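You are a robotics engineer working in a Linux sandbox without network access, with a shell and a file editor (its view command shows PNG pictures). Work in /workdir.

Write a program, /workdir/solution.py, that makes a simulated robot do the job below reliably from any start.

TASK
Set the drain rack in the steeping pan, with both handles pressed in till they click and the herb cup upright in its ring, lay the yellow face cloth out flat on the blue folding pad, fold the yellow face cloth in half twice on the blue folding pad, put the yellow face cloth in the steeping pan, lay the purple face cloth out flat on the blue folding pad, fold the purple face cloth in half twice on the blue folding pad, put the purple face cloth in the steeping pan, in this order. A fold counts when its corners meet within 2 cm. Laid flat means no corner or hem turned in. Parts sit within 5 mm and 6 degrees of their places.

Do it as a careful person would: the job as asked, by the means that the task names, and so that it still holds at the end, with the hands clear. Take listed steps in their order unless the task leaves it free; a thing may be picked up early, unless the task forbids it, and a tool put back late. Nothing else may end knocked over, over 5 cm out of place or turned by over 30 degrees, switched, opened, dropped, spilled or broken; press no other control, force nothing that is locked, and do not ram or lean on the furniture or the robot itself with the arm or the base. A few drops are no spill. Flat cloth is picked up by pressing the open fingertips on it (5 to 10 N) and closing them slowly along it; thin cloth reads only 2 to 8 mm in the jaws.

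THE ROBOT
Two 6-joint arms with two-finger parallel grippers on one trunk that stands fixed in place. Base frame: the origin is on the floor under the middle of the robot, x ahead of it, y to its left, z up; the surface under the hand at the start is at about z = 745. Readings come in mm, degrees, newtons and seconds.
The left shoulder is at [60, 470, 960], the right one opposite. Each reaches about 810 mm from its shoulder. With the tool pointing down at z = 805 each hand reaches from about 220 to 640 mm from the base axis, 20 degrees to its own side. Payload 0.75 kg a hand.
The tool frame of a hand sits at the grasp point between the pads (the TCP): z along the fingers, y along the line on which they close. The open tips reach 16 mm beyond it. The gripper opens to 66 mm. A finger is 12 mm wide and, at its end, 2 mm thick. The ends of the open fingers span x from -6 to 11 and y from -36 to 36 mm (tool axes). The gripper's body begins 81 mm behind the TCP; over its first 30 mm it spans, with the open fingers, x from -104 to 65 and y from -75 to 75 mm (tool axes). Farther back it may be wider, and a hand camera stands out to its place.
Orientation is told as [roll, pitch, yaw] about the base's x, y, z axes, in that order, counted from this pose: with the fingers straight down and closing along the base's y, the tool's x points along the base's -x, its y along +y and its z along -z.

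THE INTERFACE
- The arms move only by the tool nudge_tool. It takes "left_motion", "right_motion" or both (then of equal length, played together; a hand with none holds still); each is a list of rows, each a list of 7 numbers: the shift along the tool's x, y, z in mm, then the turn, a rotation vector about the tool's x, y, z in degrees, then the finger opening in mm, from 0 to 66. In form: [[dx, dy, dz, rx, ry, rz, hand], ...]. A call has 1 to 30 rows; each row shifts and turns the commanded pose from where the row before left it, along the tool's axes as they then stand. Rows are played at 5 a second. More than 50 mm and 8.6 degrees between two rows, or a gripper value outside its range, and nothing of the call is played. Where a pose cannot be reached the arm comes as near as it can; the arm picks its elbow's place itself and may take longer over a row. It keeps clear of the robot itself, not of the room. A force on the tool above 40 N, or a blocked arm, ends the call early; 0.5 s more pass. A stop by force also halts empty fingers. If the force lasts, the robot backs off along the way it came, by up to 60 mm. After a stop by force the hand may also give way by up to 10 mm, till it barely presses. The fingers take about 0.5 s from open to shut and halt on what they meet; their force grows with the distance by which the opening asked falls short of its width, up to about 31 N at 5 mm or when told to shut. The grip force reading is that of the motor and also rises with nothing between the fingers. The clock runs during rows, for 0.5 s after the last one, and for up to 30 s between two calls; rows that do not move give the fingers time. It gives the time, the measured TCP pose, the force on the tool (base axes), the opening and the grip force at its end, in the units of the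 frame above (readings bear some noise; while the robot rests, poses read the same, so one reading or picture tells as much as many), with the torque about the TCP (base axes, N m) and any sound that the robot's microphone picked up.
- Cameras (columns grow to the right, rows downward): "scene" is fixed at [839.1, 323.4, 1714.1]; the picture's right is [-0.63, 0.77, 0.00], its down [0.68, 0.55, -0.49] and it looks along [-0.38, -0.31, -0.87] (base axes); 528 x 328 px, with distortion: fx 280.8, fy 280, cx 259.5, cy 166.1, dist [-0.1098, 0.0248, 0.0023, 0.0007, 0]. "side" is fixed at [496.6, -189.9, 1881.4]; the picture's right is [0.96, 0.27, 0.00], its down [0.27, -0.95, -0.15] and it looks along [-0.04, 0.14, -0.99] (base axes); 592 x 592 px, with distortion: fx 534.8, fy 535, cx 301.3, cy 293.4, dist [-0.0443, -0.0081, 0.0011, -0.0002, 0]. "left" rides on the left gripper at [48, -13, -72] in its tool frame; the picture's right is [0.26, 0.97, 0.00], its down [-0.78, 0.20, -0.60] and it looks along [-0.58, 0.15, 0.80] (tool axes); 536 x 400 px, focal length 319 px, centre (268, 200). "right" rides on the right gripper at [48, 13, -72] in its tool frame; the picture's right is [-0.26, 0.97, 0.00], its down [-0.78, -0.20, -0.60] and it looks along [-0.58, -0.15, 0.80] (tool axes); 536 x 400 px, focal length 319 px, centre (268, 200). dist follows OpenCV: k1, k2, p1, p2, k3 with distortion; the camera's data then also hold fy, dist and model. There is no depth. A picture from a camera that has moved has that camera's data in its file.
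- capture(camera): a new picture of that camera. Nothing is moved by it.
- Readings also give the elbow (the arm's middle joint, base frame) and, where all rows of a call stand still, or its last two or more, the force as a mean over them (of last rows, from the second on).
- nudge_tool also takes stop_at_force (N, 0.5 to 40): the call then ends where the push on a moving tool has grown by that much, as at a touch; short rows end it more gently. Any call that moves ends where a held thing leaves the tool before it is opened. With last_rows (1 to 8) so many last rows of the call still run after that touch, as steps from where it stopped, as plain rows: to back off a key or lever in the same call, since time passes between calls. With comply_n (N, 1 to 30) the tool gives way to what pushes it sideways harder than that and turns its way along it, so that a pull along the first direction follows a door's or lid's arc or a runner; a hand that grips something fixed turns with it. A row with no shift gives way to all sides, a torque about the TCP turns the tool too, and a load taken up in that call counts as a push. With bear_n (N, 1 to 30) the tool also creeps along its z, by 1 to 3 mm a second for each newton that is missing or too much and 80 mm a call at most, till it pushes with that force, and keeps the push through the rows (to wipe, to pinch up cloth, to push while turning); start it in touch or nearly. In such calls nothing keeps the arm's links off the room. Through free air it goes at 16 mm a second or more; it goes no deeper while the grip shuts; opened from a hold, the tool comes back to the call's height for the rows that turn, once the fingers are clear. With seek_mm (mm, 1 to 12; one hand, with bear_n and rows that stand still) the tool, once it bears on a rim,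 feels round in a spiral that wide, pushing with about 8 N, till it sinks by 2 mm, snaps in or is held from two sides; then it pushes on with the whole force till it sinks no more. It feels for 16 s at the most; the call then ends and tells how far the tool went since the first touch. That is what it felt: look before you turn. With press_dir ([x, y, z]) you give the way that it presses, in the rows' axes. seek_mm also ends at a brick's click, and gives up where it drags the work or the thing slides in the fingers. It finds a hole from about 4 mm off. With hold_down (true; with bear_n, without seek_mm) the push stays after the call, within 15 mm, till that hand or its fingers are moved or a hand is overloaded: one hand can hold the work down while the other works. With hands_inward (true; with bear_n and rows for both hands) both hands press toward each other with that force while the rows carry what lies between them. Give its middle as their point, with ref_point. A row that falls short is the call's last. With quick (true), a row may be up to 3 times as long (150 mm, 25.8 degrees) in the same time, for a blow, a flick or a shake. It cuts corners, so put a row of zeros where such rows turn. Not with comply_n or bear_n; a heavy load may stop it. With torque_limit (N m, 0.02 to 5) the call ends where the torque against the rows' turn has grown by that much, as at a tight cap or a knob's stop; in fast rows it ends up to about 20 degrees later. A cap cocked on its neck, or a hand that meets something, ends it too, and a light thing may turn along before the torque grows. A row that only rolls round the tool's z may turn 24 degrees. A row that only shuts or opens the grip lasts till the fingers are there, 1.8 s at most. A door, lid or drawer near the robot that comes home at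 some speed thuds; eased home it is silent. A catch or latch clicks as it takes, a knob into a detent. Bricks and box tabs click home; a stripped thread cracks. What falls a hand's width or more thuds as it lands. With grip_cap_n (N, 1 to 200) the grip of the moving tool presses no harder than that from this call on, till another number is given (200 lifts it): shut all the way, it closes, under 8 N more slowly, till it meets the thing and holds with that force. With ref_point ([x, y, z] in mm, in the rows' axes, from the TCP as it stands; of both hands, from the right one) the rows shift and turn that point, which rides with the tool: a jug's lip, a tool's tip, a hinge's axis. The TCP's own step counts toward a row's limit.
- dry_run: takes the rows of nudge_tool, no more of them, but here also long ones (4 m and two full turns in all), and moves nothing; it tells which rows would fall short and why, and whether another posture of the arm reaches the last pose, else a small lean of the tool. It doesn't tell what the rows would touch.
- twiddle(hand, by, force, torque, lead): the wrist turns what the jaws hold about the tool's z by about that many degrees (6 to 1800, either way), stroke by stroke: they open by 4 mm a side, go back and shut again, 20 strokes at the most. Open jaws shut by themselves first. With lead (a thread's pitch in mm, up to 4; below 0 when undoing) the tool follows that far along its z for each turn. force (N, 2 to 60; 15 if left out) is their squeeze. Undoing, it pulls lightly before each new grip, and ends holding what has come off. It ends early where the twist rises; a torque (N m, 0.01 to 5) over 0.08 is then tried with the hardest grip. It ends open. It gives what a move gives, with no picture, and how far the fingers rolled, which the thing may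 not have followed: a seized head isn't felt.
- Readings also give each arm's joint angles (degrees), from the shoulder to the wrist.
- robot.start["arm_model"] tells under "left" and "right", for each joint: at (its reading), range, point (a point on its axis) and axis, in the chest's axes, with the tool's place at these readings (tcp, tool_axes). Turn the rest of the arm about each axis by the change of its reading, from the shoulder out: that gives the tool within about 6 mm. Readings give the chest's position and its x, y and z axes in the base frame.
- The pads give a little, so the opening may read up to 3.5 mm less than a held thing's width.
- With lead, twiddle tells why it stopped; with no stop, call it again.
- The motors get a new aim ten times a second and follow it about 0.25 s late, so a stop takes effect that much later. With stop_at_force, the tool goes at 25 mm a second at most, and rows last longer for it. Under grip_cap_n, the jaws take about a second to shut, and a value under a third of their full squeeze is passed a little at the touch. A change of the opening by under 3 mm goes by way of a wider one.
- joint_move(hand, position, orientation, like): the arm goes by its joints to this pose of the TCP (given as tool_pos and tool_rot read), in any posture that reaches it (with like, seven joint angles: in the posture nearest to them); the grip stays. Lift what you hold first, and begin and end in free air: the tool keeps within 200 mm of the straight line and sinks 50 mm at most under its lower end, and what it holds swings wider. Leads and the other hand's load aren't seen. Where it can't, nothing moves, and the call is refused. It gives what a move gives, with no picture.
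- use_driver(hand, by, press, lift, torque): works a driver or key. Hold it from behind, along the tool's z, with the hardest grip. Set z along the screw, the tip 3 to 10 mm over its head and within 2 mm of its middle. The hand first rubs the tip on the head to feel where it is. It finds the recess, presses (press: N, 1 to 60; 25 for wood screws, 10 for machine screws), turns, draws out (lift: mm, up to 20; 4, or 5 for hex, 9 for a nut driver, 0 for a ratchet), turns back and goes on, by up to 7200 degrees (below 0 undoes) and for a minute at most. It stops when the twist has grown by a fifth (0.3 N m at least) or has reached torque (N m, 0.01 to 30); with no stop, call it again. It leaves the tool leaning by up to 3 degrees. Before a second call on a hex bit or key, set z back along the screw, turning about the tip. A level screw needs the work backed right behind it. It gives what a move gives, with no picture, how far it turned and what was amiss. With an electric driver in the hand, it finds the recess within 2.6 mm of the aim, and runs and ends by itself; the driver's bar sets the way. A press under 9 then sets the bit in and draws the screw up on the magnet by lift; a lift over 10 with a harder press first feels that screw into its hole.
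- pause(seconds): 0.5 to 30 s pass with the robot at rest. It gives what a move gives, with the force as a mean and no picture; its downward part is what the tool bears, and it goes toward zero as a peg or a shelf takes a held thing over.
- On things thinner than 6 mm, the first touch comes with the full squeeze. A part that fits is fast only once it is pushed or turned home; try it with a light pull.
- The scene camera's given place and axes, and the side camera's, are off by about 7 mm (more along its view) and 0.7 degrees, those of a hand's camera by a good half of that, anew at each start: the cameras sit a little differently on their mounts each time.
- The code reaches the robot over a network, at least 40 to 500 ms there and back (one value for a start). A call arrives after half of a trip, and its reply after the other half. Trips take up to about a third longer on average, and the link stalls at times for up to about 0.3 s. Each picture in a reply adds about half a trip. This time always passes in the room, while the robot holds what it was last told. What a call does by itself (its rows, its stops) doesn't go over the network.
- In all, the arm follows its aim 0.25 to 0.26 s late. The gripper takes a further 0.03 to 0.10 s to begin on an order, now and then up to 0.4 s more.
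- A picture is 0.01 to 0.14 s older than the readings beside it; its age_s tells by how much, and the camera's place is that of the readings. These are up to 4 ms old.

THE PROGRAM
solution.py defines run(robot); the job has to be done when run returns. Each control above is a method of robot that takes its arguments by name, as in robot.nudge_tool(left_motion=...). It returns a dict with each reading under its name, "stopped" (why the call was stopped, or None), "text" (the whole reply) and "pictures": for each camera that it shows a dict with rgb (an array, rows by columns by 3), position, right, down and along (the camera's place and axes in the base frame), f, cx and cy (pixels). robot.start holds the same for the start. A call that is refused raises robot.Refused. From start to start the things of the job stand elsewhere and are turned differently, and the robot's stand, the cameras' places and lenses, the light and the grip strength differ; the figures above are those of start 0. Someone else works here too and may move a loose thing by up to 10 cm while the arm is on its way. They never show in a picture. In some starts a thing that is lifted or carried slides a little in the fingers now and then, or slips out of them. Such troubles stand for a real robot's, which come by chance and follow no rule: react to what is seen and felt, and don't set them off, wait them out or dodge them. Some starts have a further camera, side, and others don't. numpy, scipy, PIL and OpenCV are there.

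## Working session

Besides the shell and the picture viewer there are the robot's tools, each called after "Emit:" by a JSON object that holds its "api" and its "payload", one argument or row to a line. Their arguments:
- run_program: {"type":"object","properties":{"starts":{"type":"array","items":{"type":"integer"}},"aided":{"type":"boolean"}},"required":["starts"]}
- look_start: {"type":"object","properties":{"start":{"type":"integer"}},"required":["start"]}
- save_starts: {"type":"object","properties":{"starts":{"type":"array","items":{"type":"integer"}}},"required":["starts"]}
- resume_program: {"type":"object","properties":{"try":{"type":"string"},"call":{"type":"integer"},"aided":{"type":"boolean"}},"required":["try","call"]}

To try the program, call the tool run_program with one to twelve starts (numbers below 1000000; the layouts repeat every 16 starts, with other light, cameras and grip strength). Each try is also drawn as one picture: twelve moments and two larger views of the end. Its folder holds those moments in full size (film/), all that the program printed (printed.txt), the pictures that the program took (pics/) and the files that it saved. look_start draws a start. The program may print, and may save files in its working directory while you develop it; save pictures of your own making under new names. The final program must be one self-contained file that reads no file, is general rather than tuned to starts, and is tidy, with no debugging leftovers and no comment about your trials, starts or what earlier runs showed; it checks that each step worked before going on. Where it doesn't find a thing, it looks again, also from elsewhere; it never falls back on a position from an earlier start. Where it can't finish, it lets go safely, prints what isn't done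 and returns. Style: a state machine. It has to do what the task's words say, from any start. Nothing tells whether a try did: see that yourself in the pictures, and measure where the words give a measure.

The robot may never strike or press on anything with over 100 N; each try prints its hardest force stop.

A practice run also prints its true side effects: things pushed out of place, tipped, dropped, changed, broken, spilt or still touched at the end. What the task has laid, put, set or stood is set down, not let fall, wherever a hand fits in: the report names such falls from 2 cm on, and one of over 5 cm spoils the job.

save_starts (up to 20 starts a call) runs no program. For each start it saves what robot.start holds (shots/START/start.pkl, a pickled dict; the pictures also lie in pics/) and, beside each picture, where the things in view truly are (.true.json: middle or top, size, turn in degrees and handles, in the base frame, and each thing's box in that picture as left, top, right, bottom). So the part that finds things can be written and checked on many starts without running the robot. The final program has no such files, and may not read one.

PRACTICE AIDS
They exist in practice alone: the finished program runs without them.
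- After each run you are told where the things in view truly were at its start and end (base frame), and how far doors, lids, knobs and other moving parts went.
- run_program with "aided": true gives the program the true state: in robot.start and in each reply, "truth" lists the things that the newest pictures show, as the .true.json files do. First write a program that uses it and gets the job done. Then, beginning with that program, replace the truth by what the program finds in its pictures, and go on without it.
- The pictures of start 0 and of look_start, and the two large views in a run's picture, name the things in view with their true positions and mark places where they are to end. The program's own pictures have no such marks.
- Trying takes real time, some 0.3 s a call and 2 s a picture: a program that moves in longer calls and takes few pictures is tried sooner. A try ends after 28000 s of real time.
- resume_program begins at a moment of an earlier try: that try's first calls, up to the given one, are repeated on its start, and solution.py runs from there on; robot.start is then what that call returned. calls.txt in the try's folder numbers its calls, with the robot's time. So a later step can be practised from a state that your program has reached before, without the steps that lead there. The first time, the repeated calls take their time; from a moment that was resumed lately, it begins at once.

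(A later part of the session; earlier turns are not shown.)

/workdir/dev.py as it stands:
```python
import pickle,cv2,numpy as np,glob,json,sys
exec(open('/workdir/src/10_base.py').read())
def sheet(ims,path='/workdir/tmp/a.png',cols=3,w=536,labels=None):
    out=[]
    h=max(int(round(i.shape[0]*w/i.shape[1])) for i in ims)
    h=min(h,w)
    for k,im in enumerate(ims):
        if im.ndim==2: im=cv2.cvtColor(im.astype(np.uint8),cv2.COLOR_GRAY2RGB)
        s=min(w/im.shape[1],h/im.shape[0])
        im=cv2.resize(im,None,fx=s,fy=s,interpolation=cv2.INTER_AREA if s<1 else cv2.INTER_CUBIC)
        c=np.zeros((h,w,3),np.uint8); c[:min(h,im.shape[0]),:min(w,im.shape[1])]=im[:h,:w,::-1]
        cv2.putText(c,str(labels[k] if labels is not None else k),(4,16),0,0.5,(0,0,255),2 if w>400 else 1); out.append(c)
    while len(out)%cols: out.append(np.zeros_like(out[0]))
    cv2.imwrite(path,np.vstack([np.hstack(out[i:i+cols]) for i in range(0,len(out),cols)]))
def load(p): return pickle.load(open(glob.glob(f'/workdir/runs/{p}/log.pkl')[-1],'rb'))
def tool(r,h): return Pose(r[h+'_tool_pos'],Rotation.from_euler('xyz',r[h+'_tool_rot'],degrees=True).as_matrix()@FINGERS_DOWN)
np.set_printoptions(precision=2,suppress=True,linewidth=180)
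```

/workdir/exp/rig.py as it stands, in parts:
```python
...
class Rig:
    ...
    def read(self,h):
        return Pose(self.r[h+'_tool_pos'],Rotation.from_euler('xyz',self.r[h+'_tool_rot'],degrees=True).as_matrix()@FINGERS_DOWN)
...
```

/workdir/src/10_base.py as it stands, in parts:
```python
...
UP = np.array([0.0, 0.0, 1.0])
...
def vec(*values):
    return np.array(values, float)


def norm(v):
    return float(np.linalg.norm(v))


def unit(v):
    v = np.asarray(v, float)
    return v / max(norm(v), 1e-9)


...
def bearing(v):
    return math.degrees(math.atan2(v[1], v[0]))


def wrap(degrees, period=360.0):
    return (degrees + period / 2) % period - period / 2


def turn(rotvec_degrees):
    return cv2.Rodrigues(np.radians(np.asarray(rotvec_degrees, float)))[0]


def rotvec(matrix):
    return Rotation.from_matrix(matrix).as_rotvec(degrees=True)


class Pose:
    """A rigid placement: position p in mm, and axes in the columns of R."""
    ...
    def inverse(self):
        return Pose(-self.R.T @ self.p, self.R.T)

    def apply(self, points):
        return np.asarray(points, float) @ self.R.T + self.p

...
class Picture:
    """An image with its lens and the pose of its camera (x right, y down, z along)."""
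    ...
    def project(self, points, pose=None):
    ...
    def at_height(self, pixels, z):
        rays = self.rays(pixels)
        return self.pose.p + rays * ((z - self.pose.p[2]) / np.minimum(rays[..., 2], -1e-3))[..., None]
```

View /workdir/tmp/a.png

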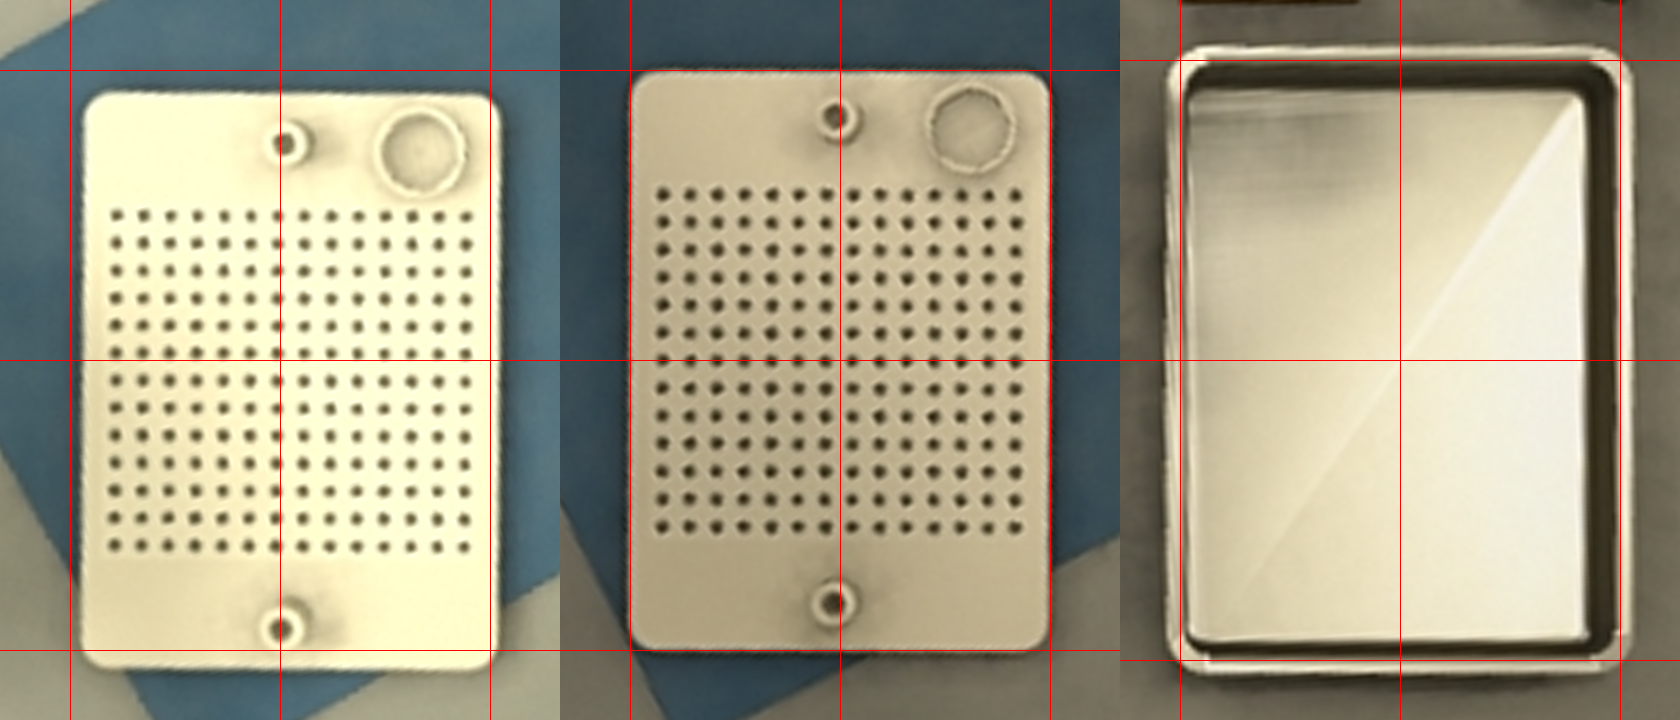

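```bash
cd /workdir; cat > src/30_rack_vision.py <<'EOF'


# ---------------------------------------------------------------- seeing the rack

RACK_HALF = vec(105.0, 145.0)
PLATE_Z = 14.0
HOLE_COUNT = (14, 13)
HOLE_PITCH = vec(13.57, 13.83)
SOCKETS = (vec(0.0, -120.0, 32.0), vec(0.0, 120.0, 32.0))
RING = vec(66.0, -116.0, 26.0)


def sample(image, pixels):
    """Interpolated image values at pixel positions; NaN outside the image."""
    pixels = np.asarray(pixels, np.float32)
    flat = pixels.reshape(-1, 2)
    count = len(flat)
    flat = np.resize(flat, (-(-count // 1024) * 1024, 2)).reshape(-1, 1024, 2)
    values = cv2.remap(image.astype(np.float32), flat, None, cv2.INTER_LINEAR, borderValue=(np.nan,) * 4)
    return values.reshape((-1,) + image.shape[2:])[:count].reshape(pixels.shape[:-1] + image.shape[2:])


def dark_dots(picture):
    """Centres of the small dark spots on bright ground, and that ground's brightness."""
    grey = picture.rgb[..., :2].mean(2).astype(np.float32)
    ground = cv2.morphologyEx(cv2.GaussianBlur(grey, (0, 0), 0.8), cv2.MORPH_CLOSE,
                              cv2.getStructuringElement(cv2.MORPH_ELLIPSE, (25, 25)))
    depth = 1 - grey / np.maximum(ground, 1)
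    count, labels, stats, _ = cv2.connectedComponentsWithStats(((depth > 0.3) & (ground > 70)).astype(np.uint8))
    keep = [i for i in range(1, count)
            if 4 <= stats[i, 4] <= 500 and stats[i, 4] > 0.42 * stats[i, 2] * stats[i, 3]]
    if not keep:
        return np.zeros((0, 2)), grey
    centres = ndimage.center_of_mass(np.clip(depth - 0.25, 0, 0.25), labels, keep)
    return np.array(centres)[:, ::-1], grey


def grow_lattice(flat):
    """Whole-number grid places for those points of a plane that lie on the rack's hole grid."""
    pitch = HOLE_PITCH.mean()
    gaps = np.linalg.norm(flat[:, None] - flat[None], axis=2)
    near = (gaps > 0.6 * pitch) & (gaps < 1.3 * pitch)
    best = (np.zeros(0, int), np.zeros((0, 2)))
    for seed in np.argsort(-(gaps < 2.4 * pitch).sum(1) * (near.sum(1) >= 4))[:40:5]:
        if seed in best[0]:
            continue
        steps = flat[np.argsort(gaps[seed])[1:7]] - flat[seed]
        across = [s for s in steps[1:] if abs(unit(s) @ unit(steps[0])) < 0.5]
        if not across:
            continue
        a, b = steps[0], across[0]
        b = b if a[0] * b[1] - a[1] * b[0] > 0 else -b
        places = (flat - flat[seed]) @ np.linalg.inv(np.array([a, b]))
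        for span in (1.5, 2.5, 4.5, 7.5, 14, 14):
            whole = np.round(places)
            fits = (np.abs(places - whole).max(1) < (0.25 if span < 3 else 0.12)) & (np.abs(whole).max(1) < span)
            mapping = cv2.findHomography(flat[fits], whole[fits])[0] if fits.sum() >= 6 else None
            if mapping is None:
                break
            places = cv2.perspectiveTransform(flat[None], mapping)[0]
        else:
            fits &= (np.abs(whole[:, None] - whole[None, fits]).max(2) == 1).sum(1) >= 3
            if fits.sum() > len(best[0]):
                best = (np.flatnonzero(fits), whole[fits])
    return best


def hole_points(places):
    xy = (places - (np.array(HOLE_COUNT) - 1) / 2) * HOLE_PITCH
    return np.column_stack([xy, np.full(len(xy), PLATE_Z)])


def circle(centre, radius, count=24):
    angles = np.linspace(0, 2 * np.pi, count, endpoint=False)
    return centre + radius * np.column_stack([np.cos(angles), np.sin(angles), np.zeros(count)])


def rectangle(half, z=0.0, step=10.0, corner=0.0):
    """Points along a rectangle's sides, and their outward normals."""
    points, normals = [], []
    for axis in (0, 1):
        along = np.arange(0.5 * step, half[1 - axis] - corner, step)
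        for side in (-1, 1):
            for t in np.concatenate([-along[::-1], along]):
                points.append(vec(side * half[0], t, z) if axis == 0 else vec(t, side * half[1], z))
                normals.append(side * np.eye(3)[axis])
    return np.array(points), np.array(normals)


def locate_rack(picture, plate_height, hidden, expected=None):
    """The rack's pose in the picture's frame, from its holes; None if too few are seen."""
    dots, grey = dark_dots(picture)
    if len(dots) < 25:
        return None
    flat = picture.at_height(dots, plate_height)[:, :2]
    chosen, places = grow_lattice(flat)
    if len(chosen) < 25:
        return None
    dots = dots[chosen]
    grey = np.where(hidden, np.nan, cv2.GaussianBlur(grey, (0, 0), 0.7))
    rim, outward = rectangle(RACK_HALF, PLATE_Z, corner=12)
    ring_of_places = np.array([(i, j) for i in range(-1, HOLE_COUNT[0] + 1) for j in range(-1, HOLE_COUNT[1] + 1)])
    is_hole = ((ring_of_places >= 0) & (ring_of_places < HOLE_COUNT)).all(1)
    cells = hole_points(ring_of_places)
    ranked = []
    for quarter in range(4):
        turned = places @ np.linalg.matrix_power(np.array([[0, 1], [-1, 0]]), quarter)
        turned = turned - turned.min(0)
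        slack = (np.array(HOLE_COUNT) - 1 - turned.max(0)).astype(int)
        if (slack < 0).any():
            continue
        _, r, t = cv2.solvePnP(hole_points(turned), dots, picture.K, picture.dist, flags=cv2.SOLVEPNP_SQPNP)
        r, t = cv2.solvePnPRefineLM(hole_points(turned), dots, picture.K, picture.dist, r, t)
        base = picture.pose @ Pose(t.ravel(), cv2.Rodrigues(r)[0])
        white = np.nanmedian(sample(grey, picture.project(base.apply(hole_points(turned + 0.5)))))
        for i in range(slack[0] + 1):
            for j in range(slack[1] + 1):
                pose = base @ Pose(-np.append(vec(i, j) * HOLE_PITCH, 0), np.eye(3))

                def shade(points):
                    return sample(grey, picture.project(pose.apply(points))) / white

                holed = np.clip(shade(cells + vec(4.5, 4.5, 0)) - shade(cells), 0, 0.4) - 0.2
                inner, outer = shade(rim - 3 * outward), shade(rim + 4 * outward)
                score = np.nansum(np.where(is_hole, holed, -holed - 0.2)) * 2
                score += np.nansum(np.clip(inner - outer, -0.3, 0.3)) + np.nansum(np.minimum(inner - 0.6, 0))
                score += np.nansum(np.abs(np.diff(shade(circle(RING, 21, 40)) - shade(circle(RING, 16, 40)), 0)))
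                if expected is not None:
                    score -= 5 * abs(wrap(bearing(pose.R[:, 0]) - bearing(expected.R[:, 0]))) / 90
                ranked.append((score, len(ranked), pose, turned + (i, j)))
    if not ranked:
        return None
    _, _, pose, places = max(ranked)
    return pose, places, dots
EOF
cat > tmp/t1.py <<'EOF'
from dev import *
exec(open('/workdir/src/30_rack_vision.py').read())
import time
out={}
for s in (0,5,10,15):
    L=load(f'004_start{s}')
    t=[t for t in L[1]['truth'] if t['name']=='drain rack'][0]
    true=Pose(np.array(t['centre'])-[0,0,16],turn([0,0,t['yaw']]))
    for i,e in enumerate(L):
        if e['tag']!='rack': continue
        pic=Picture(e['pic']); t0=time.time()
        res=locate_rack(pic,763,pic.rgb.max(2)<45,true)
        if res is None: print(s,i,'none'); continue
        pose,places,dots=res
        err=np.linalg.norm(pic.project(pose.apply(hole_points(places)))-dots,axis=1)
        T=tool(e['r'],e['cam']); Ttrue=true@pose.inverse()@T
        d=T.inverse()@Ttrue
        if s in(0,5): print(s,i,e['cam'][0],len(dots),'rms %.2f'%np.sqrt((err**2).mean()),'dp',(Ttrue.p-T.p).round(1),'dp_tool',d.p.round(1),'dR_tool',rotvec(d.R).round(1),'%.2fs'%(time.time()-t0))
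        out[s,i]=(e['cam'],pose,places,dots,true)
pickle.dump({k:(v[0],v[1].p,v[1].R,v[2],v[3],v[4].p,v[4].R) for k,v in out.items()},open('tmp/rackfits.pkl','wb'))
EOF
./py tmp/t1.py
```

```text
0 3 r 182 rms 0.10 dp [-0.3 -8.   7.8] dp_tool [ 2.  -4.9 -9.9] dR_tool [ 1.3  2.3 -0. ] 0.06s
0 4 r 179 rms 0.18 dp [ 0.  -8.2  8.9] dp_tool [  3.   -5.7 -10.3] dR_tool [1.3 2.3 0. ] 0.05s
0 5 r 182 rms 0.09 dp [ 1.1 -8.1  8.4] dp_tool [-0.  -8.2 -8.3] dR_tool [2.3 1.6 0.1] 0.04s
0 6 r 173 rms 0.23 dp [ 0.9 -9.8  7.3] dp_tool [ 5.4 -7.6 -7.9] dR_tool [ 0.9  2.4 -0. ] 0.04s
0 7 r 168 rms 0.12 dp [ 1.3 -9.5  9.7] dp_tool [  7.9  -4.2 -10.4] dR_tool [-0.6  2.3  0.1] 0.04s
0 8 r 168 rms 0.11 dp [ 1.5 -6.6  7.5] dp_tool [-4.4 -5.9 -6.9] dR_tool [2.9 0.5 0. ] 0.04s
0 9 r 167 rms 0.13 dp [-1.2 -8.8  5.8] dp_tool [ 6.2 -1.  -8.5] dR_tool [-1.5  1.7 -0.1] 0.04s
0 10 r 178 rms 0.17 dp [-3.4 -4.2  4. ] dp_tool [ 1.2  1.5 -6.5] dR_tool [-2.3 -0.1 -0.2] 0.04s
0 11 r 164 rms 0.19 dp [ 2.1 -7.1  7.1] dp_tool [-5.1 -4.7 -7.7] dR_tool [ 2.9  0.5 -0.1] 0.04s
0 12 r 169 rms 0.15 dp [-0.8 -8.3  7.4] dp_tool [ 2.9 -5.2 -9.4] dR_tool [ 1.   2.4 -0.1] 0.04s
0 13 r 171 rms 0.16 dp [ 6.2 -7.9  8.3] dp_tool [-9.2 -7.  -6.1] dR_tool [ 2.9 -0.8 -0. ] 0.04s
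0 14 r 163 rms 0.15 dp [-0.5 -9.1  5.7] dp_tool [ 4.5 -5.1 -8.3] dR_tool [ 0.5  2.4 -0.1] 0.04s
0 15 r 177 rms 0.15 dp [ 4.2 -8.2  7.7] dp_tool [-6.6 -6.8 -7.4] dR_tool [ 2.9  0.  -0. ] 0.04s
0 16 r 172 rms 0.15 dp [ 0.6 -6.9  8.9] dp_tool [-1.  -5.2 -9.9] dR_tool [2.5 1.5 0.1] 0.04s
0 26 l 163 rms 0.25 dp [ 3.5 -3.7  7.5] dp_tool [-5.2 -2.6 -7.1] dR_tool [-1.9 -1.8 -1.1] 0.04s
0 27 l 182 rms 0.09 dp [ 1.9 -4.8  6.3] dp_tool [-5.4 -0.5 -6.1] dR_tool [-2.8  0.7 -1.2] 0.04s
0 28 l 164 rms 0.12 dp [ 4.2 -2.7  6.8] dp_tool [-4.7 -2.3 -6.7] dR_tool [-1.3 -2.3 -1.2] 0.04s
0 29 l 178 rms 0.12 dp [ 1.1 -5.7  6.5] dp_tool [-6.2 -0.4 -6.2] dR_tool [-2.7  0.8 -0.8] 0.04s
0 30 l 177 rms 0.16 dp [ 2.6 -4.9  6.7] dp_tool [-5.7 -1.1 -6.6] dR_tool [-2.7 -0.2 -0.9] 0.04s
0 31 l 172 rms 0.13 dp [-2.9 -3.9  7.6] dp_tool [-4.2 -6.3 -5. ] dR_tool [-0.7  0.3  1.1] 0.04s
0 32 l 182 rms 0.10 dp [ 1.7 -5.5  6.8] dp_tool [-6.3 -0.1 -6.3] dR_tool [-2.7  0.5 -0.8] 0.04s
0 33 l 160 rms 0.19 dp [-1.6 -6.   7.4] dp_tool [-7.3 -1.3 -6.2] dR_tool [-1.9  0.9  0.4] 0.04s
0 34 l 177 rms 0.10 dp [ 3.  -5.1  7.7] dp_tool [-6.7 -2.  -6.7] dR_tool [-2.1 -1.3 -0.8] 0.04s
0 35 l 182 rms 0.12 dp [ -2.3 -10.   10.5] dp_tool [-11.   -3.7  -9. ] dR_tool [-0.6 -1.6  0.7] 0.04s
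0 36 l 182 rms 0.10 dp [ 2.9 -5.   7.2] dp_tool [-6.3 -1.  -6.7] dR_tool [-2.6 -0.7 -1.1] 0.04s
0 37 l 181 rms 0.13 dp [-3.5 -5.1  6.7] dp_tool [-7.1 -1.5 -5.5] dR_tool [-0.8  1.8  0.6] 0.04s
0 38 l 159 rms 0.11 dp [-2.9 -4.1  6.2] dp_tool [-6.  -2.8 -4.5] dR_tool [-1.2  1.5  0.6] 0.04s
0 39 l 179 rms 0.10 dp [ 2.2 -4.8  7.5] dp_tool [-6.1 -2.5 -6.4] dR_tool [-2.1 -0.9 -0.2] 0.04s
5 3 r 175 rms 0.08 dp [-6.7  0.6  5.5] dp_tool [ 3.6  5.3 -5.9] dR_tool [ 0.4 -1.3 -0.7] 0.05s
5 4 r 174 rms 0.07 dp [-7.7  1.2  5.4] dp_tool [ 4.   6.2 -6. ] dR_tool [ 0.5 -1.3 -0.7] 0.05s
5 5 r 171 rms 0.08 dp [-8.2  1.1  5.1] dp_tool [ 4.   6.6 -6.1] dR_tool [ 0.9 -1.4 -0.3] 0.05s
5 6 r 172 rms 0.07 dp [-9.6  4.6  4.8] dp_tool [ 4.2  8.1 -7.2] dR_tool [-0.4 -1.8 -0.6] 0.05s
5 7 none
5 8 r 181 rms 0.06 dp [-4.6 -1.4  5.1] dp_tool [ 2.   3.9 -5.5] dR_tool [ 1.6 -0.3 -0.2] 0.05s
5 9 r 180 rms 0.07 dp [-6.8  1.3  5.3] dp_tool [ 3.   5.5 -6.1] dR_tool [ 1.1 -1.3 -0.2] 0.05s
5 10 r 181 rms 0.07 dp [-8.1  4.4  5.8] dp_tool [ 4.3  7.1 -7.1] dR_tool [ 0.1 -1.8 -0.4] 0.05s
5 11 r 180 rms 0.07 dp [-3.9 -1.7  5.5] dp_tool [ 1.8  3.  -6. ] dR_tool [ 1.6 -0.3 -0.3] 0.05s
5 12 r 182 rms 0.07 dp [-7.1  2.3  5.3] dp_tool [ 3.8  6.2 -5.5] dR_tool [ 0.9 -1.5 -0.1] 0.05s
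5 13 r 181 rms 0.09 dp [-10.6   7.6   5.5] dp_tool [ 6.5  9.3 -8.4] dR_tool [-1.6 -1.1 -0.8] 0.05s
5 14 r 176 rms 0.08 dp [-4.5 -2.9  4.3] dp_tool [ 1.6  3.4 -5.8] dR_tool [ 1.   0.1 -1. ] 0.05s
5 15 r 152 rms 0.13 dp [-5.1 -5.7  1.2] dp_tool [ 3.8  3.9 -5.6] dR_tool [ 0.2  0.8 -1.4] 0.06s
5 16 r 182 rms 0.08 dp [-9.8  6.9  6.1] dp_tool [ 7.5  8.8 -6.9] dR_tool [-1.5 -0.7 -1. ] 0.05s
5 26 none
5 27 l 149 rms 0.26 dp [-10.  -23.    5.4] dp_tool [-16.  -20.   -1.5] dR_tool [ 2.2 -1.5  5.2] 0.05s
5 28 l 182 rms 0.09 dp [  4.2 -13.3   0.6] dp_tool [-13.5  -3.6   1.1] dR_tool [-3.7 -1.2  3. ] 0.05s
5 29 l 179 rms 0.15 dp [  0.3 -17.    4.1] dp_tool [-13.6 -10.7   2.2] dR_tool [-1.6 -1.4  5.2] 0.05s
5 30 l 168 rms 0.22 dp [  3.5 -11.8  -1.3] dp_tool [-10.6  -5.6   3.1] dR_tool [-3.5 -1.9  2.8] 0.05s
5 31 l 173 rms 0.09 dp [  0.6 -16.1   0.6] dp_tool [-16.   -1.    1.9] dR_tool [-3.5  1.2  3.7] 0.05s
5 32 l 181 rms 0.14 dp [ -3.2 -22.9   6.6] dp_tool [-21.2 -11.2  -0.6] dR_tool [-0.7 -2.3  5. ] 0.05s
5 33 l 168 rms 0.13 dp [ -5.5 -16.7   6.6] dp_tool [  6.1 -17.4  -3.4] dR_tool [ 3.3 -0.6  4.9] 0.05s
5 34 l 182 rms 0.13 dp [ -1.4 -16.1   0.2] dp_tool [-15.8   0.9   3.1] dR_tool [-3.   2.1  3.9] 0.05s
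5 35 l 182 rms 0.09 dp [  3.2 -12.7  -2. ] dp_tool [-12.7  -2.6   2.8] dR_tool [-4.1 -0.2  2.2] 0.05s
5 36 l 180 rms 0.08 dp [  2.3 -15.1  -0.3] dp_tool [-14.9  -2.4   1.8] dR_tool [-4.  -0.1  2.5] 0.05s
5 37 l 179 rms 0.16 dp [  4.3 -12.   -1.3] dp_tool [-11.7  -4.7   1.8] dR_tool [-3.6 -1.6  2.5] 0.05s
5 38 l 172 rms 0.14 dp [ -2.2 -17.6   5.4] dp_tool [ -9.8 -15.3   3.8] dR_tool [-0.3 -1.4  5.6] 0.05s
5 39 l 182 rms 0.22 dp [  2.6 -14.4  -1.2] dp_tool [-14.2  -3.1   2.2] dR_tool [-4.  -0.6  2.5] 0.05s
```

```bash
cd /workdir; cat > src/20_kin.py <<'EOF'


# ---------------------------------------------------------------- the arm's build

UPPER_ARM, FOREARM, HAND_LENGTH = 305.9, 300.0, 199.7


def arm_frames(shoulder, tool):
    """A point on each of the six joints and its axis, with the elbow up."""
    wrist = tool.p - HAND_LENGTH * tool.R[:, 2]
    span = min(norm(wrist - shoulder), UPPER_ARM + FOREARM - 0.1)
    out = unit(wrist - shoulder)
    side = unit(np.cross(UP, out))
    along = (UPPER_ARM ** 2 - FOREARM ** 2 + span ** 2) / (2 * span)
    elbow = shoulder + along * out + math.sqrt(max(UPPER_ARM ** 2 - along ** 2, 0)) * np.cross(out, side)
    forearm = unit(wrist - elbow)
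    pitch = unit(np.cross(forearm, tool.R[:, 2]))
    return (np.array([shoulder, shoulder, elbow, wrist, wrist, wrist]),
            np.array([UP, side, side, forearm, pitch, tool.R[:, 2]]))
EOF
cat > tmp/t2.py <<'EOF'
from dev import *
exec(open('/workdir/src/30_rack_vision.py').read()); exec(open('/workdir/src/20_kin.py').read())
F=pickle.load(open('tmp/rackfits.pkl','rb'))
SH={'left':vec(60,470,960),'right':vec(60,-470,960)}
D=[]
for s in (0,5,10,15):
    L=load(f'004_start{s}')
    for h in('right','left'):
        obs=[]
        for (ss,i),v in F.items():
            if ss==s and v[0]==h:
                e=L[i]; pic=Picture(e['pic']); T=tool(e['r'],h); true=Pose(v[5],v[6]); pose=Pose(v[1],v[2])
                P,A=arm_frames(SH[h],T)
                C=Pose(*e['cmd'][h]); d=np.r_[C.p-T.p,np.radians(rotvec(C.R@T.R.T))]
                J=np.vstack([np.cross(A,T.p-P).T,A.T])
                lag=np.degrees(np.linalg.solve(J,d))
                F6=np.r_[e['r'][h+'_ft_force'],np.array(e['r'][h+'_moment'])*1000]
                tau=J.T@F6/1000
                # gravity torque
                masses=[(0.8,(P[1]+P[2])/2,2),(0.6,(P[2]+P[3])/2,3),(0.4,P[3],4),(0.9,P[3]+80*A[5],6)]
                g=np.array([sum(m*9.81*(np.cross(c-P[j],-UP)@A[j])/1000 for m,c,k in masses if j<k) for j in range(6)])
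                obs.append(dict(T=T,cam=T.inverse()@pic.pose,rel=pic.pose.inverse()@pose,true=true,P=P,A=A,lag=lag,tau=tau,g=g,q=e['r'][h+'_joint angles']))
        D.append((s,h,obs))
def corrected(o,dq):
    T=o['T']
    for j in range(5,-1,-1):
        R=turn(o['A'][j]*dq[j]); T=Pose(o['P'][j]+R@(T.p-o['P'][j]),R@T.R)
    return T
def fit(obs,mode):
    def res(x):
        r=[]
        for o in obs:
            dq=x[:6].copy()
            if 'g' in mode: dq+=x[18:24]*o['g']
            if 'b' in mode: dq+=x[24:30]*np.tanh(o['lag']/0.2)
            if 's' in mode: dq+=x[24:30]*np.tanh(o['g']/0.05)*vec(0,0,0,1,1,0)
            T=corrected(o,dq)@o['cam']@Pose(x[6:9],turn(x[9:12]))@o['rel']
            e=(o['true']@Pose(x[12:15],turn(x[15:18]))).inverse()@T
            # error of TCP in rack frame
            tc=(o['cam']@Pose(x[6:9],turn(x[9:12]))@o['rel']).inverse().p
            r+=list(e.apply(tc)-tc)+list(rotvec(e.R)*5)
        return np.r_[r,x[:6]/5,x[6:9]/3,x[9:12]/.4,x[12:15]/vec(.5,.5,4),x[15:18]/.4,x[18:24]/vec(1,.3,.3,2,2,1),x[24:]/1]
    s=least_squares(res,np.zeros(30)); r=s.fun[:6*len(obs)].reshape(-1,6)
    return s.x,r
if __name__=='__main__':
  for s,h,obs in D:
    for mode in ('','g','gb','gs'):
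        x,r=fit(obs,mode)
        print(s,h[0],mode.ljust(2),'rms',np.sqrt((r**2).mean(0))/[1,1,1,5,5,5],'dq',x[:6].round(1),'cam',x[6:12].round(1),'z%.1f'%x[14],x[19:23].round(2) if mode else'',x[24:].round(2) if len(mode)>1 else '')
EOF
./py tmp/t2.py
```

```text
0 r    rms [0.57 0.38 0.55 0.04 0.05 0.03] dq [-0.4  0.1 -0.7 -0.4  2.7  0.1] cam [ 1.5  0.4 -5.4 -0.3 -0.2 -0.2] z-0.9  
0 r g  rms [0.53 0.37 0.22 0.05 0.05 0.02] dq [-0.4  0.5 -0.2 -0.4  2.8  0.1] cam [ 1.4  0.3 -5.3 -0.3 -0.2 -0.2] z-1.4 [-0.03 -0.14 -0.31 -0.17] 
0 r gb rms [0.53 0.35 0.22 0.06 0.04 0.02] dq [-0.4  0.4 -0.2 -0.4  2.8  0.1] cam [ 1.4  0.4 -5.1 -0.3 -0.2 -0.2] z-1.4 [-0.03 -0.13 -0.26 -0.13] [ 0.02 -0.    0.01  0.01 -0.01  0.01]
0 r gs rms [0.53 0.37 0.22 0.05 0.05 0.02] dq [-0.4  0.5 -0.2 -0.4  2.7  0.1] cam [ 1.4  0.3 -5.3 -0.3 -0.2 -0.2] z-1.4 [-0.03 -0.14 -0.39 -0.19] [-0.   -0.    0.    0.01  0.11  0.  ]
0 l    rms [0.15 0.14 0.19 0.02 0.02 0.02] dq [-1.  -0.5  0.5  2.7 -0.9 -2.3] cam [-1.1  4.   1.   0.2 -0.  -0. ] z-3.2  
0 l g  rms [0.16 0.15 0.13 0.02 0.03 0.02] dq [-1.  -0.6  0.5  2.7 -0.9 -2.3] cam [-1.1  4.   0.9  0.2 -0.  -0. ] z-2.8 [ 0.01  0.01 -0.05  0.12] 
0 l gb rms [0.15 0.15 0.12 0.02 0.03 0.02] dq [-1.  -0.6  0.4  2.7 -0.9 -2.3] cam [-1.1  4.   0.9  0.3 -0.  -0. ] z-2.7 [ 0.01  0.03 -0.07  0.13] [-0.01 -0.    0.   -0.   -0.01 -0.02]
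0 l gs rms [0.16 0.15 0.13 0.02 0.03 0.02] dq [-1.  -0.6  0.5  2.7 -0.9 -2.3] cam [-1.1  4.   1.   0.2 -0.  -0. ] z-2.8 [ 0.01  0.01 -0.21  0.11] [-0.    0.   -0.    0.03  0.    0.  ]
5 r    rms [0.29 0.34 0.4  0.04 0.04 0.09] dq [ 0.8 -0.3  0.4 -1.4 -1.3  1.1] cam [ 0.9 -3.2 -5.6  0.2  0.2  0.1] z-3.1  
5 r g  rms [0.3  0.35 0.25 0.05 0.04 0.08] dq [ 0.8 -0.7  0.7 -1.4 -1.3  1.1] cam [ 0.8 -3.5 -5.2  0.1  0.2  0.1] z-3.0 [ 0.03 -0.04  0.47  0.  ] 
5 r gb rms [0.27 0.35 0.2  0.04 0.04 0.06] dq [ 0.8 -0.7  0.7 -1.4 -1.3  1.1] cam [ 0.9 -3.6 -5.3  0.1  0.2  0.1] z-3.1 [ 0.03 -0.03  0.48 -0.22] [-0.01 -0.02 -0.03 -0.06 -0.02 -0.03]
5 r gs rms [0.3  0.35 0.25 0.05 0.04 0.07] dq [ 0.8 -0.7  0.7 -1.4 -1.2  1.1] cam [ 0.8 -3.5 -5.2  0.1  0.2  0.1] z-3.1 [ 0.03 -0.03  0.38  0.07] [-0.    0.    0.    0.01 -0.1   0.  ]
5 l    rms [0.21 0.65 0.51 0.09 0.09 0.06] dq [-1.9  0.3 -0.1  3.8 -1.9  0.8] cam [ 0.3  2.   7.8  0.3 -0.1 -0.1] z-5.0  
5 l g  rms [0.19 0.61 0.27 0.11 0.08 0.06] dq [-1.8 -0.1 -0.3  3.8 -1.9  0.9] cam [ 0.4  2.1  7.6  0.3 -0.1 -0.1] z-3.8 [ 0.02  0.08  0.26 -0.19] 
5 l gb rms [0.21 0.59 0.29 0.11 0.08 0.04] dq [-1.8 -0.1 -0.3  3.8 -1.9  0.9] cam [ 0.4  2.1  7.3  0.3 -0.1 -0.1] z-3.7 [ 0.02  0.09  0.11 -0.38] [-0.04 -0.02 -0.03 -0.06 -0.04 -0.01]
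5 l gs rms [0.21 0.6  0.26 0.11 0.07 0.05] dq [-1.9 -0.1 -0.3  3.8 -1.9  0.8] cam [ 0.5  2.   7.6  0.3 -0.1 -0.1] z-3.9 [ 0.02  0.09 -0.36 -0.18] [-0.    0.    0.    0.11 -0.01  0.  ]
10 r    rms [0.34 0.2  0.34 0.03 0.04 0.02] dq [-0.2 -0.2 -0.4  1.5  0.2  1.5] cam [-3.  -0.1  4.2 -0.  -0.2 -0.1] z-0.4  
10 r g  rms [0.32 0.2  0.21 0.03 0.04 0.02] dq [-0.2 -0.5 -0.5  1.4  0.2  1.5] cam [-3.  -0.2  4.1 -0.  -0.2 -0.1] z0.0 [ 0.03  0.03  0.02 -0.17] 
10 r gb rms [0.31 0.19 0.21 0.03 0.04 0.03] dq [-0.2 -0.5 -0.5  1.4  0.1  1.5] cam [-2.9 -0.1  4.1 -0.  -0.2 -0.1] z-0.0 [ 0.03  0.04 -0.01 -0.02] [-0.   -0.01 -0.01  0.04  0.01  0.01]
10 r gs rms [0.32 0.2  0.2  0.03 0.04 0.02] dq [-0.2 -0.5 -0.5  1.4  0.2  1.5] cam [-3.  -0.2  4.2 -0.  -0.2 -0.1] z-0.0 [ 0.03  0.03 -0.1  -0.16] [ 0.   -0.    0.    0.02 -0.03  0.  ]
10 l    rms [0.33 0.25 0.27 0.07 0.04 0.08] dq [ 0.5 -0.2  0.8 -0.1 -0.3 -1. ] cam [ 1.1  0.6 -1.9 -0.6  0.  -0. ] z-5.9  
10 l g  rms [0.28 0.22 0.27 0.05 0.03 0.03] dq [ 0.5 -0.2  0.9 -0.1 -0.2 -1. ] cam [ 1.3  1.  -2.5 -0.6  0.1  0. ] z-4.2 [-0.02 -0.04 -0.98 -0.23] 
10 l gb rms [0.25 0.23 0.24 0.04 0.03 0.03] dq [ 0.5 -0.2  1.  -0.1 -0.3 -1. ] cam [ 1.3  1.  -2.6 -0.6  0.1  0. ] z-3.9 [-0.02 -0.06 -1.11  0.07] [-0.01 -0.   -0.05 -0.05 -0.03 -0.02]
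10 l gs rms [0.25 0.23 0.25 0.04 0.04 0.02] dq [ 0.5 -0.2  0.9 -0.1  0.  -1. ] cam [ 1.3  1.  -2.6 -0.5  0.1 -0. ] z-3.8 [-0.01 -0.05 -0.45  0.12] [-0.    0.    0.   -0.13 -0.3   0.  ]
15 r    rms [0.19 0.41 0.45 0.02 0.03 0.02] dq [ 1.3  0.2 -0.4 -4.8  0.8 -0.8] cam [ 1.9  0.9 -3.4 -0.1  0.1  0. ] z0.0  
15 r g  rms [0.15 0.38 0.23 0.04 0.03 0.02] dq [ 1.3  0.6 -0.2 -4.8  0.8 -0.9] cam [ 1.7  0.7 -3.1 -0.1  0.  -0. ] z-1.3 [-0.03 -0.07 -0.12 -0.18] 
15 r gb rms [0.13 0.37 0.22 0.04 0.03 0.02] dq [ 1.3  0.6 -0.3 -4.8  0.8 -0.9] cam [ 1.6  0.7 -3.1 -0.1  0.  -0. ] z-1.3 [-0.03 -0.05 -0.18 -0.03] [ 0.   -0.    0.03  0.    0.02  0.01]
15 r gs rms [0.15 0.37 0.24 0.04 0.03 0.02] dq [ 1.3  0.6 -0.2 -4.8  0.7 -0.8] cam [ 1.7  0.7 -3.1 -0.1  0.  -0. ] z-1.3 [-0.03 -0.08 -0.22 -0.29] [ 0.   -0.    0.    0.02  0.18  0.  ]
15 l    rms [0.34 0.84 0.88 0.09 0.05 0.09] dq [-0.4 -0.6  1.1 -1.  -3.1 -2. ] cam [-0.1  2.6 -3.9 -0.3 -0.2 -0.2] z-8.1  
15 l g  rms [0.25 0.81 0.34 0.1  0.07 0.05] dq [-0.5 -1.5  1.2 -0.9 -3.  -2. ] cam [ 0.1  2.7 -4.  -0.3 -0.2 -0.2] z-6.6 [ 0.09 -0.02  0.77  0.12] 
15 l gb rms [0.25 0.76 0.35 0.1  0.07 0.05] dq [-0.5 -1.5  1.3 -0.9 -3.  -2. ] cam [ 0.   2.6 -4.2 -0.3 -0.3 -0.2] z-6.4 [ 0.09 -0.04  0.66  0.13] [-0.02 -0.03 -0.07  0.01 -0.02 -0.03]
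15 l gs rms [0.27 0.83 0.32 0.09 0.06 0.04] dq [-0.5 -1.5  0.8 -0.9 -3.  -2. ] cam [ 0.1  2.8 -4.2 -0.3 -0.2 -0.2] z-6.4 [0.09 0.09 0.46 0.75] [ 0.   -0.   -0.    0.04 -0.22  0.  ]
```

```bash
cd /workdir; cat > tmp/t3.py <<'EOF'
from t2 import *
# global fit: pitch, plate z, sag coefs shared
O=[]
for s in (0,5,10,15):
    L=load(f'004_start{s}')
    for k,(ss,h,obs) in enumerate(D):
        if ss!=s: continue
        keys=[kk for kk,v in F.items() if kk[0]==s and v[0]==h]
        for o,kk in zip(obs,keys):
            o['places']=F[kk][3][::6]; o['dots']=F[kk][4][::6]; o['k']=k; o['i']=kk[1]; o['s']=s; o['pic']=Picture(L[kk[1]]['pic']); O.append(o)
n=len(D)
def campose(o,x):
    a=x[16+12*o['k']:28+12*o['k']]
    dq=a[:6]+x[4:10]*o['g']
    T=corrected(o,dq); return T,T@o['cam']@Pose(a[6:9],turn(a[9:12]))
def rackpose(o,x):
    b=x[16+12*n+6*(o['k']//2):][:6]; return o['true']@Pose(b[:3],turn(b[3:]))
def res(x):
    r=[]
    for o in O:
        T,C=campose(o,x)
        P=np.column_stack([(o['places']-[6.5,6])*(HOLE_PITCH+x[:2]),np.full(len(o['places']),14+x[2])])
        o['pic'].K[0,2]=267.5+x[10]; o['pic'].K[1,2]=199.5+x[11]; o['pic'].K[0,0]=o['pic'].K[1,1]=319.1+x[12]
        r.append((o['pic'].project(rackpose(o,x).apply(P),C)-o['dots']).ravel()/1.0)
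    a=x[16:16+12*n].reshape(n,12)/np.r_[[3]*6,[3]*3,[.3]*3]; b=x[16+12*n:].reshape(-1,6)/vec(.4,.4,.3,.1,.1,.3)
    return np.r_[np.concatenate(r),a.ravel(),b.ravel(),x[:16]/np.r_[1,1,10,1,[1]*6,2,2,3,1,1,1]]
s=least_squares(res,np.zeros(16+12*n+24),method='lm'); x=s.x
print('pitch',HOLE_PITCH+x[:2],'z',14+x[2],'sag',x[4:10],'cxcyf',x[10:13],'rms',np.sqrt(np.mean(s.fun[:-len(x)]**2)))
print(x[16:16+12*n].reshape(n,12)); print(x[16+12*n:].reshape(-1,6))
pickle.dump((x,[(o['s'],o['i'],o['k'],[(T.p,T.R) for T in campose(o,x)],(rackpose(o,x).p,rackpose(o,x).R)) for o in O]),open('tmp/glob.pkl','wb'))
EOF
time ./py tmp/t3.py
```

```text
pitch [13.56 13.86] z 6.234454145028201 sag [ 0.   -0.01 -0.05  0.4  -0.35  0.  ] cxcyf [ 0.04 -0.5   0.44] rms 0.34733097520039796
[[-0.48  0.37 -0.1  -0.43  2.58  0.28  2.83 -1.04 -4.73 -0.25 -0.38 -0.33]
 [-1.3   0.27  0.37  2.71 -0.84 -2.18 -1.5   3.35  0.18  0.17  0.04 -0.  ]
 [ 0.63  0.42  0.24 -1.4  -1.2   1.41  1.44 -4.8  -5.87 -0.    0.17  0.14]
 [-1.8   0.64 -0.06  3.86 -1.85  0.88  0.62  0.64  8.78  0.25 -0.15 -0.11]
 [-0.09  0.68 -0.55  1.44  0.25  1.3  -3.68 -1.84  5.11 -0.12 -0.22 -0.04]
 [ 0.59 -0.16  1.02 -0.16 -0.21 -0.83  0.99 -0.43 -1.95 -0.51  0.1  -0.06]
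 [ 0.93  0.74 -0.   -4.79  0.78 -0.66  1.58  0.94 -3.67  0.08  0.17 -0.  ]
 [-0.8  -0.03  0.42 -0.89 -2.69 -2.01  0.19  2.16 -4.03 -0.4  -0.22 -0.27]]
[[ 1.24 -2.65  0.24  0.01 -0.09 -0.55]
 [-1.91  1.3  -0.2   0.01 -0.08 -0.76]
 [-1.23 -0.04 -0.32 -0.32 -0.22  0.6 ]
 [-1.61  4.71  0.27 -0.04 -0.16 -0.69]]
real	0m28.016s
user	0m27.986s
sys	0m0.264s
```

```bash
cd /workdir; cat > tmp/t4.py <<'EOF'
from dev import *
exec(open('/workdir/src/30_rack_vision.py').read())
F=pickle.load(open('tmp/rackfits.pkl','rb'))
V={}
for s in (0,5,10,15):
    L=load(f'004_start{s}')
    V[s]=[(Picture(L[k[1]]['pic']),Pose(v[1],v[2]),Pose(v[5],v[6])) for k,v in F.items() if k[0]==s]
    V[s,'pad']=[t for t in L[1]['truth'] if t['name']=='blue folding pad'][0]
def stack(s,P):
    out=[]
    for pic,pose,true in V[s]:
        im=pic.rgb.astype(np.float32); im[cv2.dilate((pic.rgb.max(2)<40).astype(np.uint8),np.ones((5,5)))>0]=np.nan
        out.append(sample(im,pic.project(pose.apply(P))))
    return np.array(out)
import warnings; warnings.simplefilter('ignore')
# circles: fit bright top ring (centre, z, r_in, r_out) by edge strength
def edgescore(s,c,r):
    a=stack(s,circle(c,r-0.4,48))[...,1]; b=stack(s,circle(c,r+0.4,48))[...,1]
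    return np.nanmean(np.abs(a-b))
from scipy.optimize import minimize
for name,c,r in (('sock0 in',(0,-120,32),5),('sock0 out',(0,-120,32),11),('sock1 in',(0,120,32),5),('ring in',(66,-116,28),19.5),('ring out',(66,-116,28),22.5)):
    for s in (0,5):
        best=None
        for dz in(-6,0,6):
            f=minimize(lambda x:-edgescore(s,x[:3],x[3]),np.r_[c,r]+[0,0,dz,0],method='Nelder-Mead',options=dict(initial_simplex=np.r_[c,r]+[0,0,dz,0]+np.vstack([np.zeros(4),np.diag([1,1,2,.7])]),maxfev=90))
            if best is None or f.fun<best.fun: best=f
        print(name,s,best.x,best.fun)
# pad edge
for s in (0,5,10,15):
    pad=V[s,'pad']; true=V[s][0][2]
    pts,nrm=rectangle(vec(185,190)); pts=pts+pad['top']
    sc=[]
    for z in np.arange(-4,12,1.):
        t=np.arange(-8,8,.5)
        P=true.inverse().apply(pts[:,None]+t[None,:,None]*nrm[:,None]+[0,0,z])
        a=stack(s,P); b=(a[...,2]-a[...,0])/a.sum(-1)
        sc.append(np.nanmean(np.nanstd(b,0)))
    print(s,np.arange(-4,12,1.)[np.argmin(sc)],np.array(sc)*1000)
# outline
for s in (0,5):
    pts,nrm=rectangle(RACK_HALF,14,corner=15); t=np.arange(-3,3,.1)
    a=stack(s,pts[:,None]+t[None,:,None]*nrm[:,None])[...,0]
    for d in ([1,0,0],[-1,0,0],[0,1,0],[0,-1,0]):
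        pr=np.nanmedian(a[:,(nrm==d).all(1)],axis=(0,1)); print(s,d,t[np.argmin(abs(pr-(pr[0]+pr[-1])/2))].round(2))
EOF
time ./py tmp/t4.py
```

```text
Still running in the background as job /tmp/bash_jobs.1000/874c6665b824 (pid 1557).
```

```bash
cd /workdir; cat /tmp/bash_jobs.1000/874c6665b824/stdout; cat /tmp/bash_jobs.1000/874c6665b824/rc; ps aux | grep t4.py | head -3
```

```text
sock0 in 0 [  -0.01 -119.85   36.44    6.2 ] -50.30807876586914
sock0 in 5 [  -0.05 -119.76   36.29    6.2 ] -31.182167053222656
sock0 out 0 [  -0.15 -120.14   35.97   10.64] -24.95199966430664
sock0 out 5 [   0.31 -119.87   35.95   10.66] -15.493568420410156
sock1 in 0 [ -0.03 119.88  36.2    6.08] -32.610801696777344
sock1 in 5 [  0.09 119.87  36.28   5.96] -32.23308181762695
ring in 0 [  64.49 -117.69   25.02   20.3 ] -28.3226261138916
ring in 5 [  66.06 -115.81   24.78   18.49] -27.126510620117188
ring out 0 [  65.94 -115.93   26.1    22.88] -32.8388557434082
ring out 5 [  66.07 -115.85   26.1    22.85] -23.92713737487793
0 5.0 [52.67 51.51 49.75 47.26 43.93 40.24 36.35 33.38 31.54 31.01 31.54 32.71 33.41 33.57 33.92 34.16]
5 4.0 [38.23 36.27 34.33 31.83 28.72 25.18 21.67 19.19 18.69 19.58 20.96 22.17 23.03 23.53 24.18 24.92]
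10 4.0 [36.51 35.27 33.5  31.25 28.26 24.93 21.65 19.   17.82 18.09 19.18 20.41 21.41 22.17 22.73 23.28]
15 4.0 [33.39 32.77 31.74 30.69 29.39 27.4  25.25 23.87 23.43 23.97 24.72 25.26 25.56 25.65 25.89 26.15]
0 [1, 0, 0] -0.3
0 [-1, 0, 0] 0.1
0 [0, 1, 0] -1.0
0 [0, -1, 0] -0.2
5 [1, 0, 0] 0.2
5 [-1, 0, 0] -0.3
5 [0, 1, 0] -0.3
5 [0, -1, 0] -0.2
0
agent     1691  0.0  0.0   4320  2684 ?        S    08:28   0:00 grep t4.py
```

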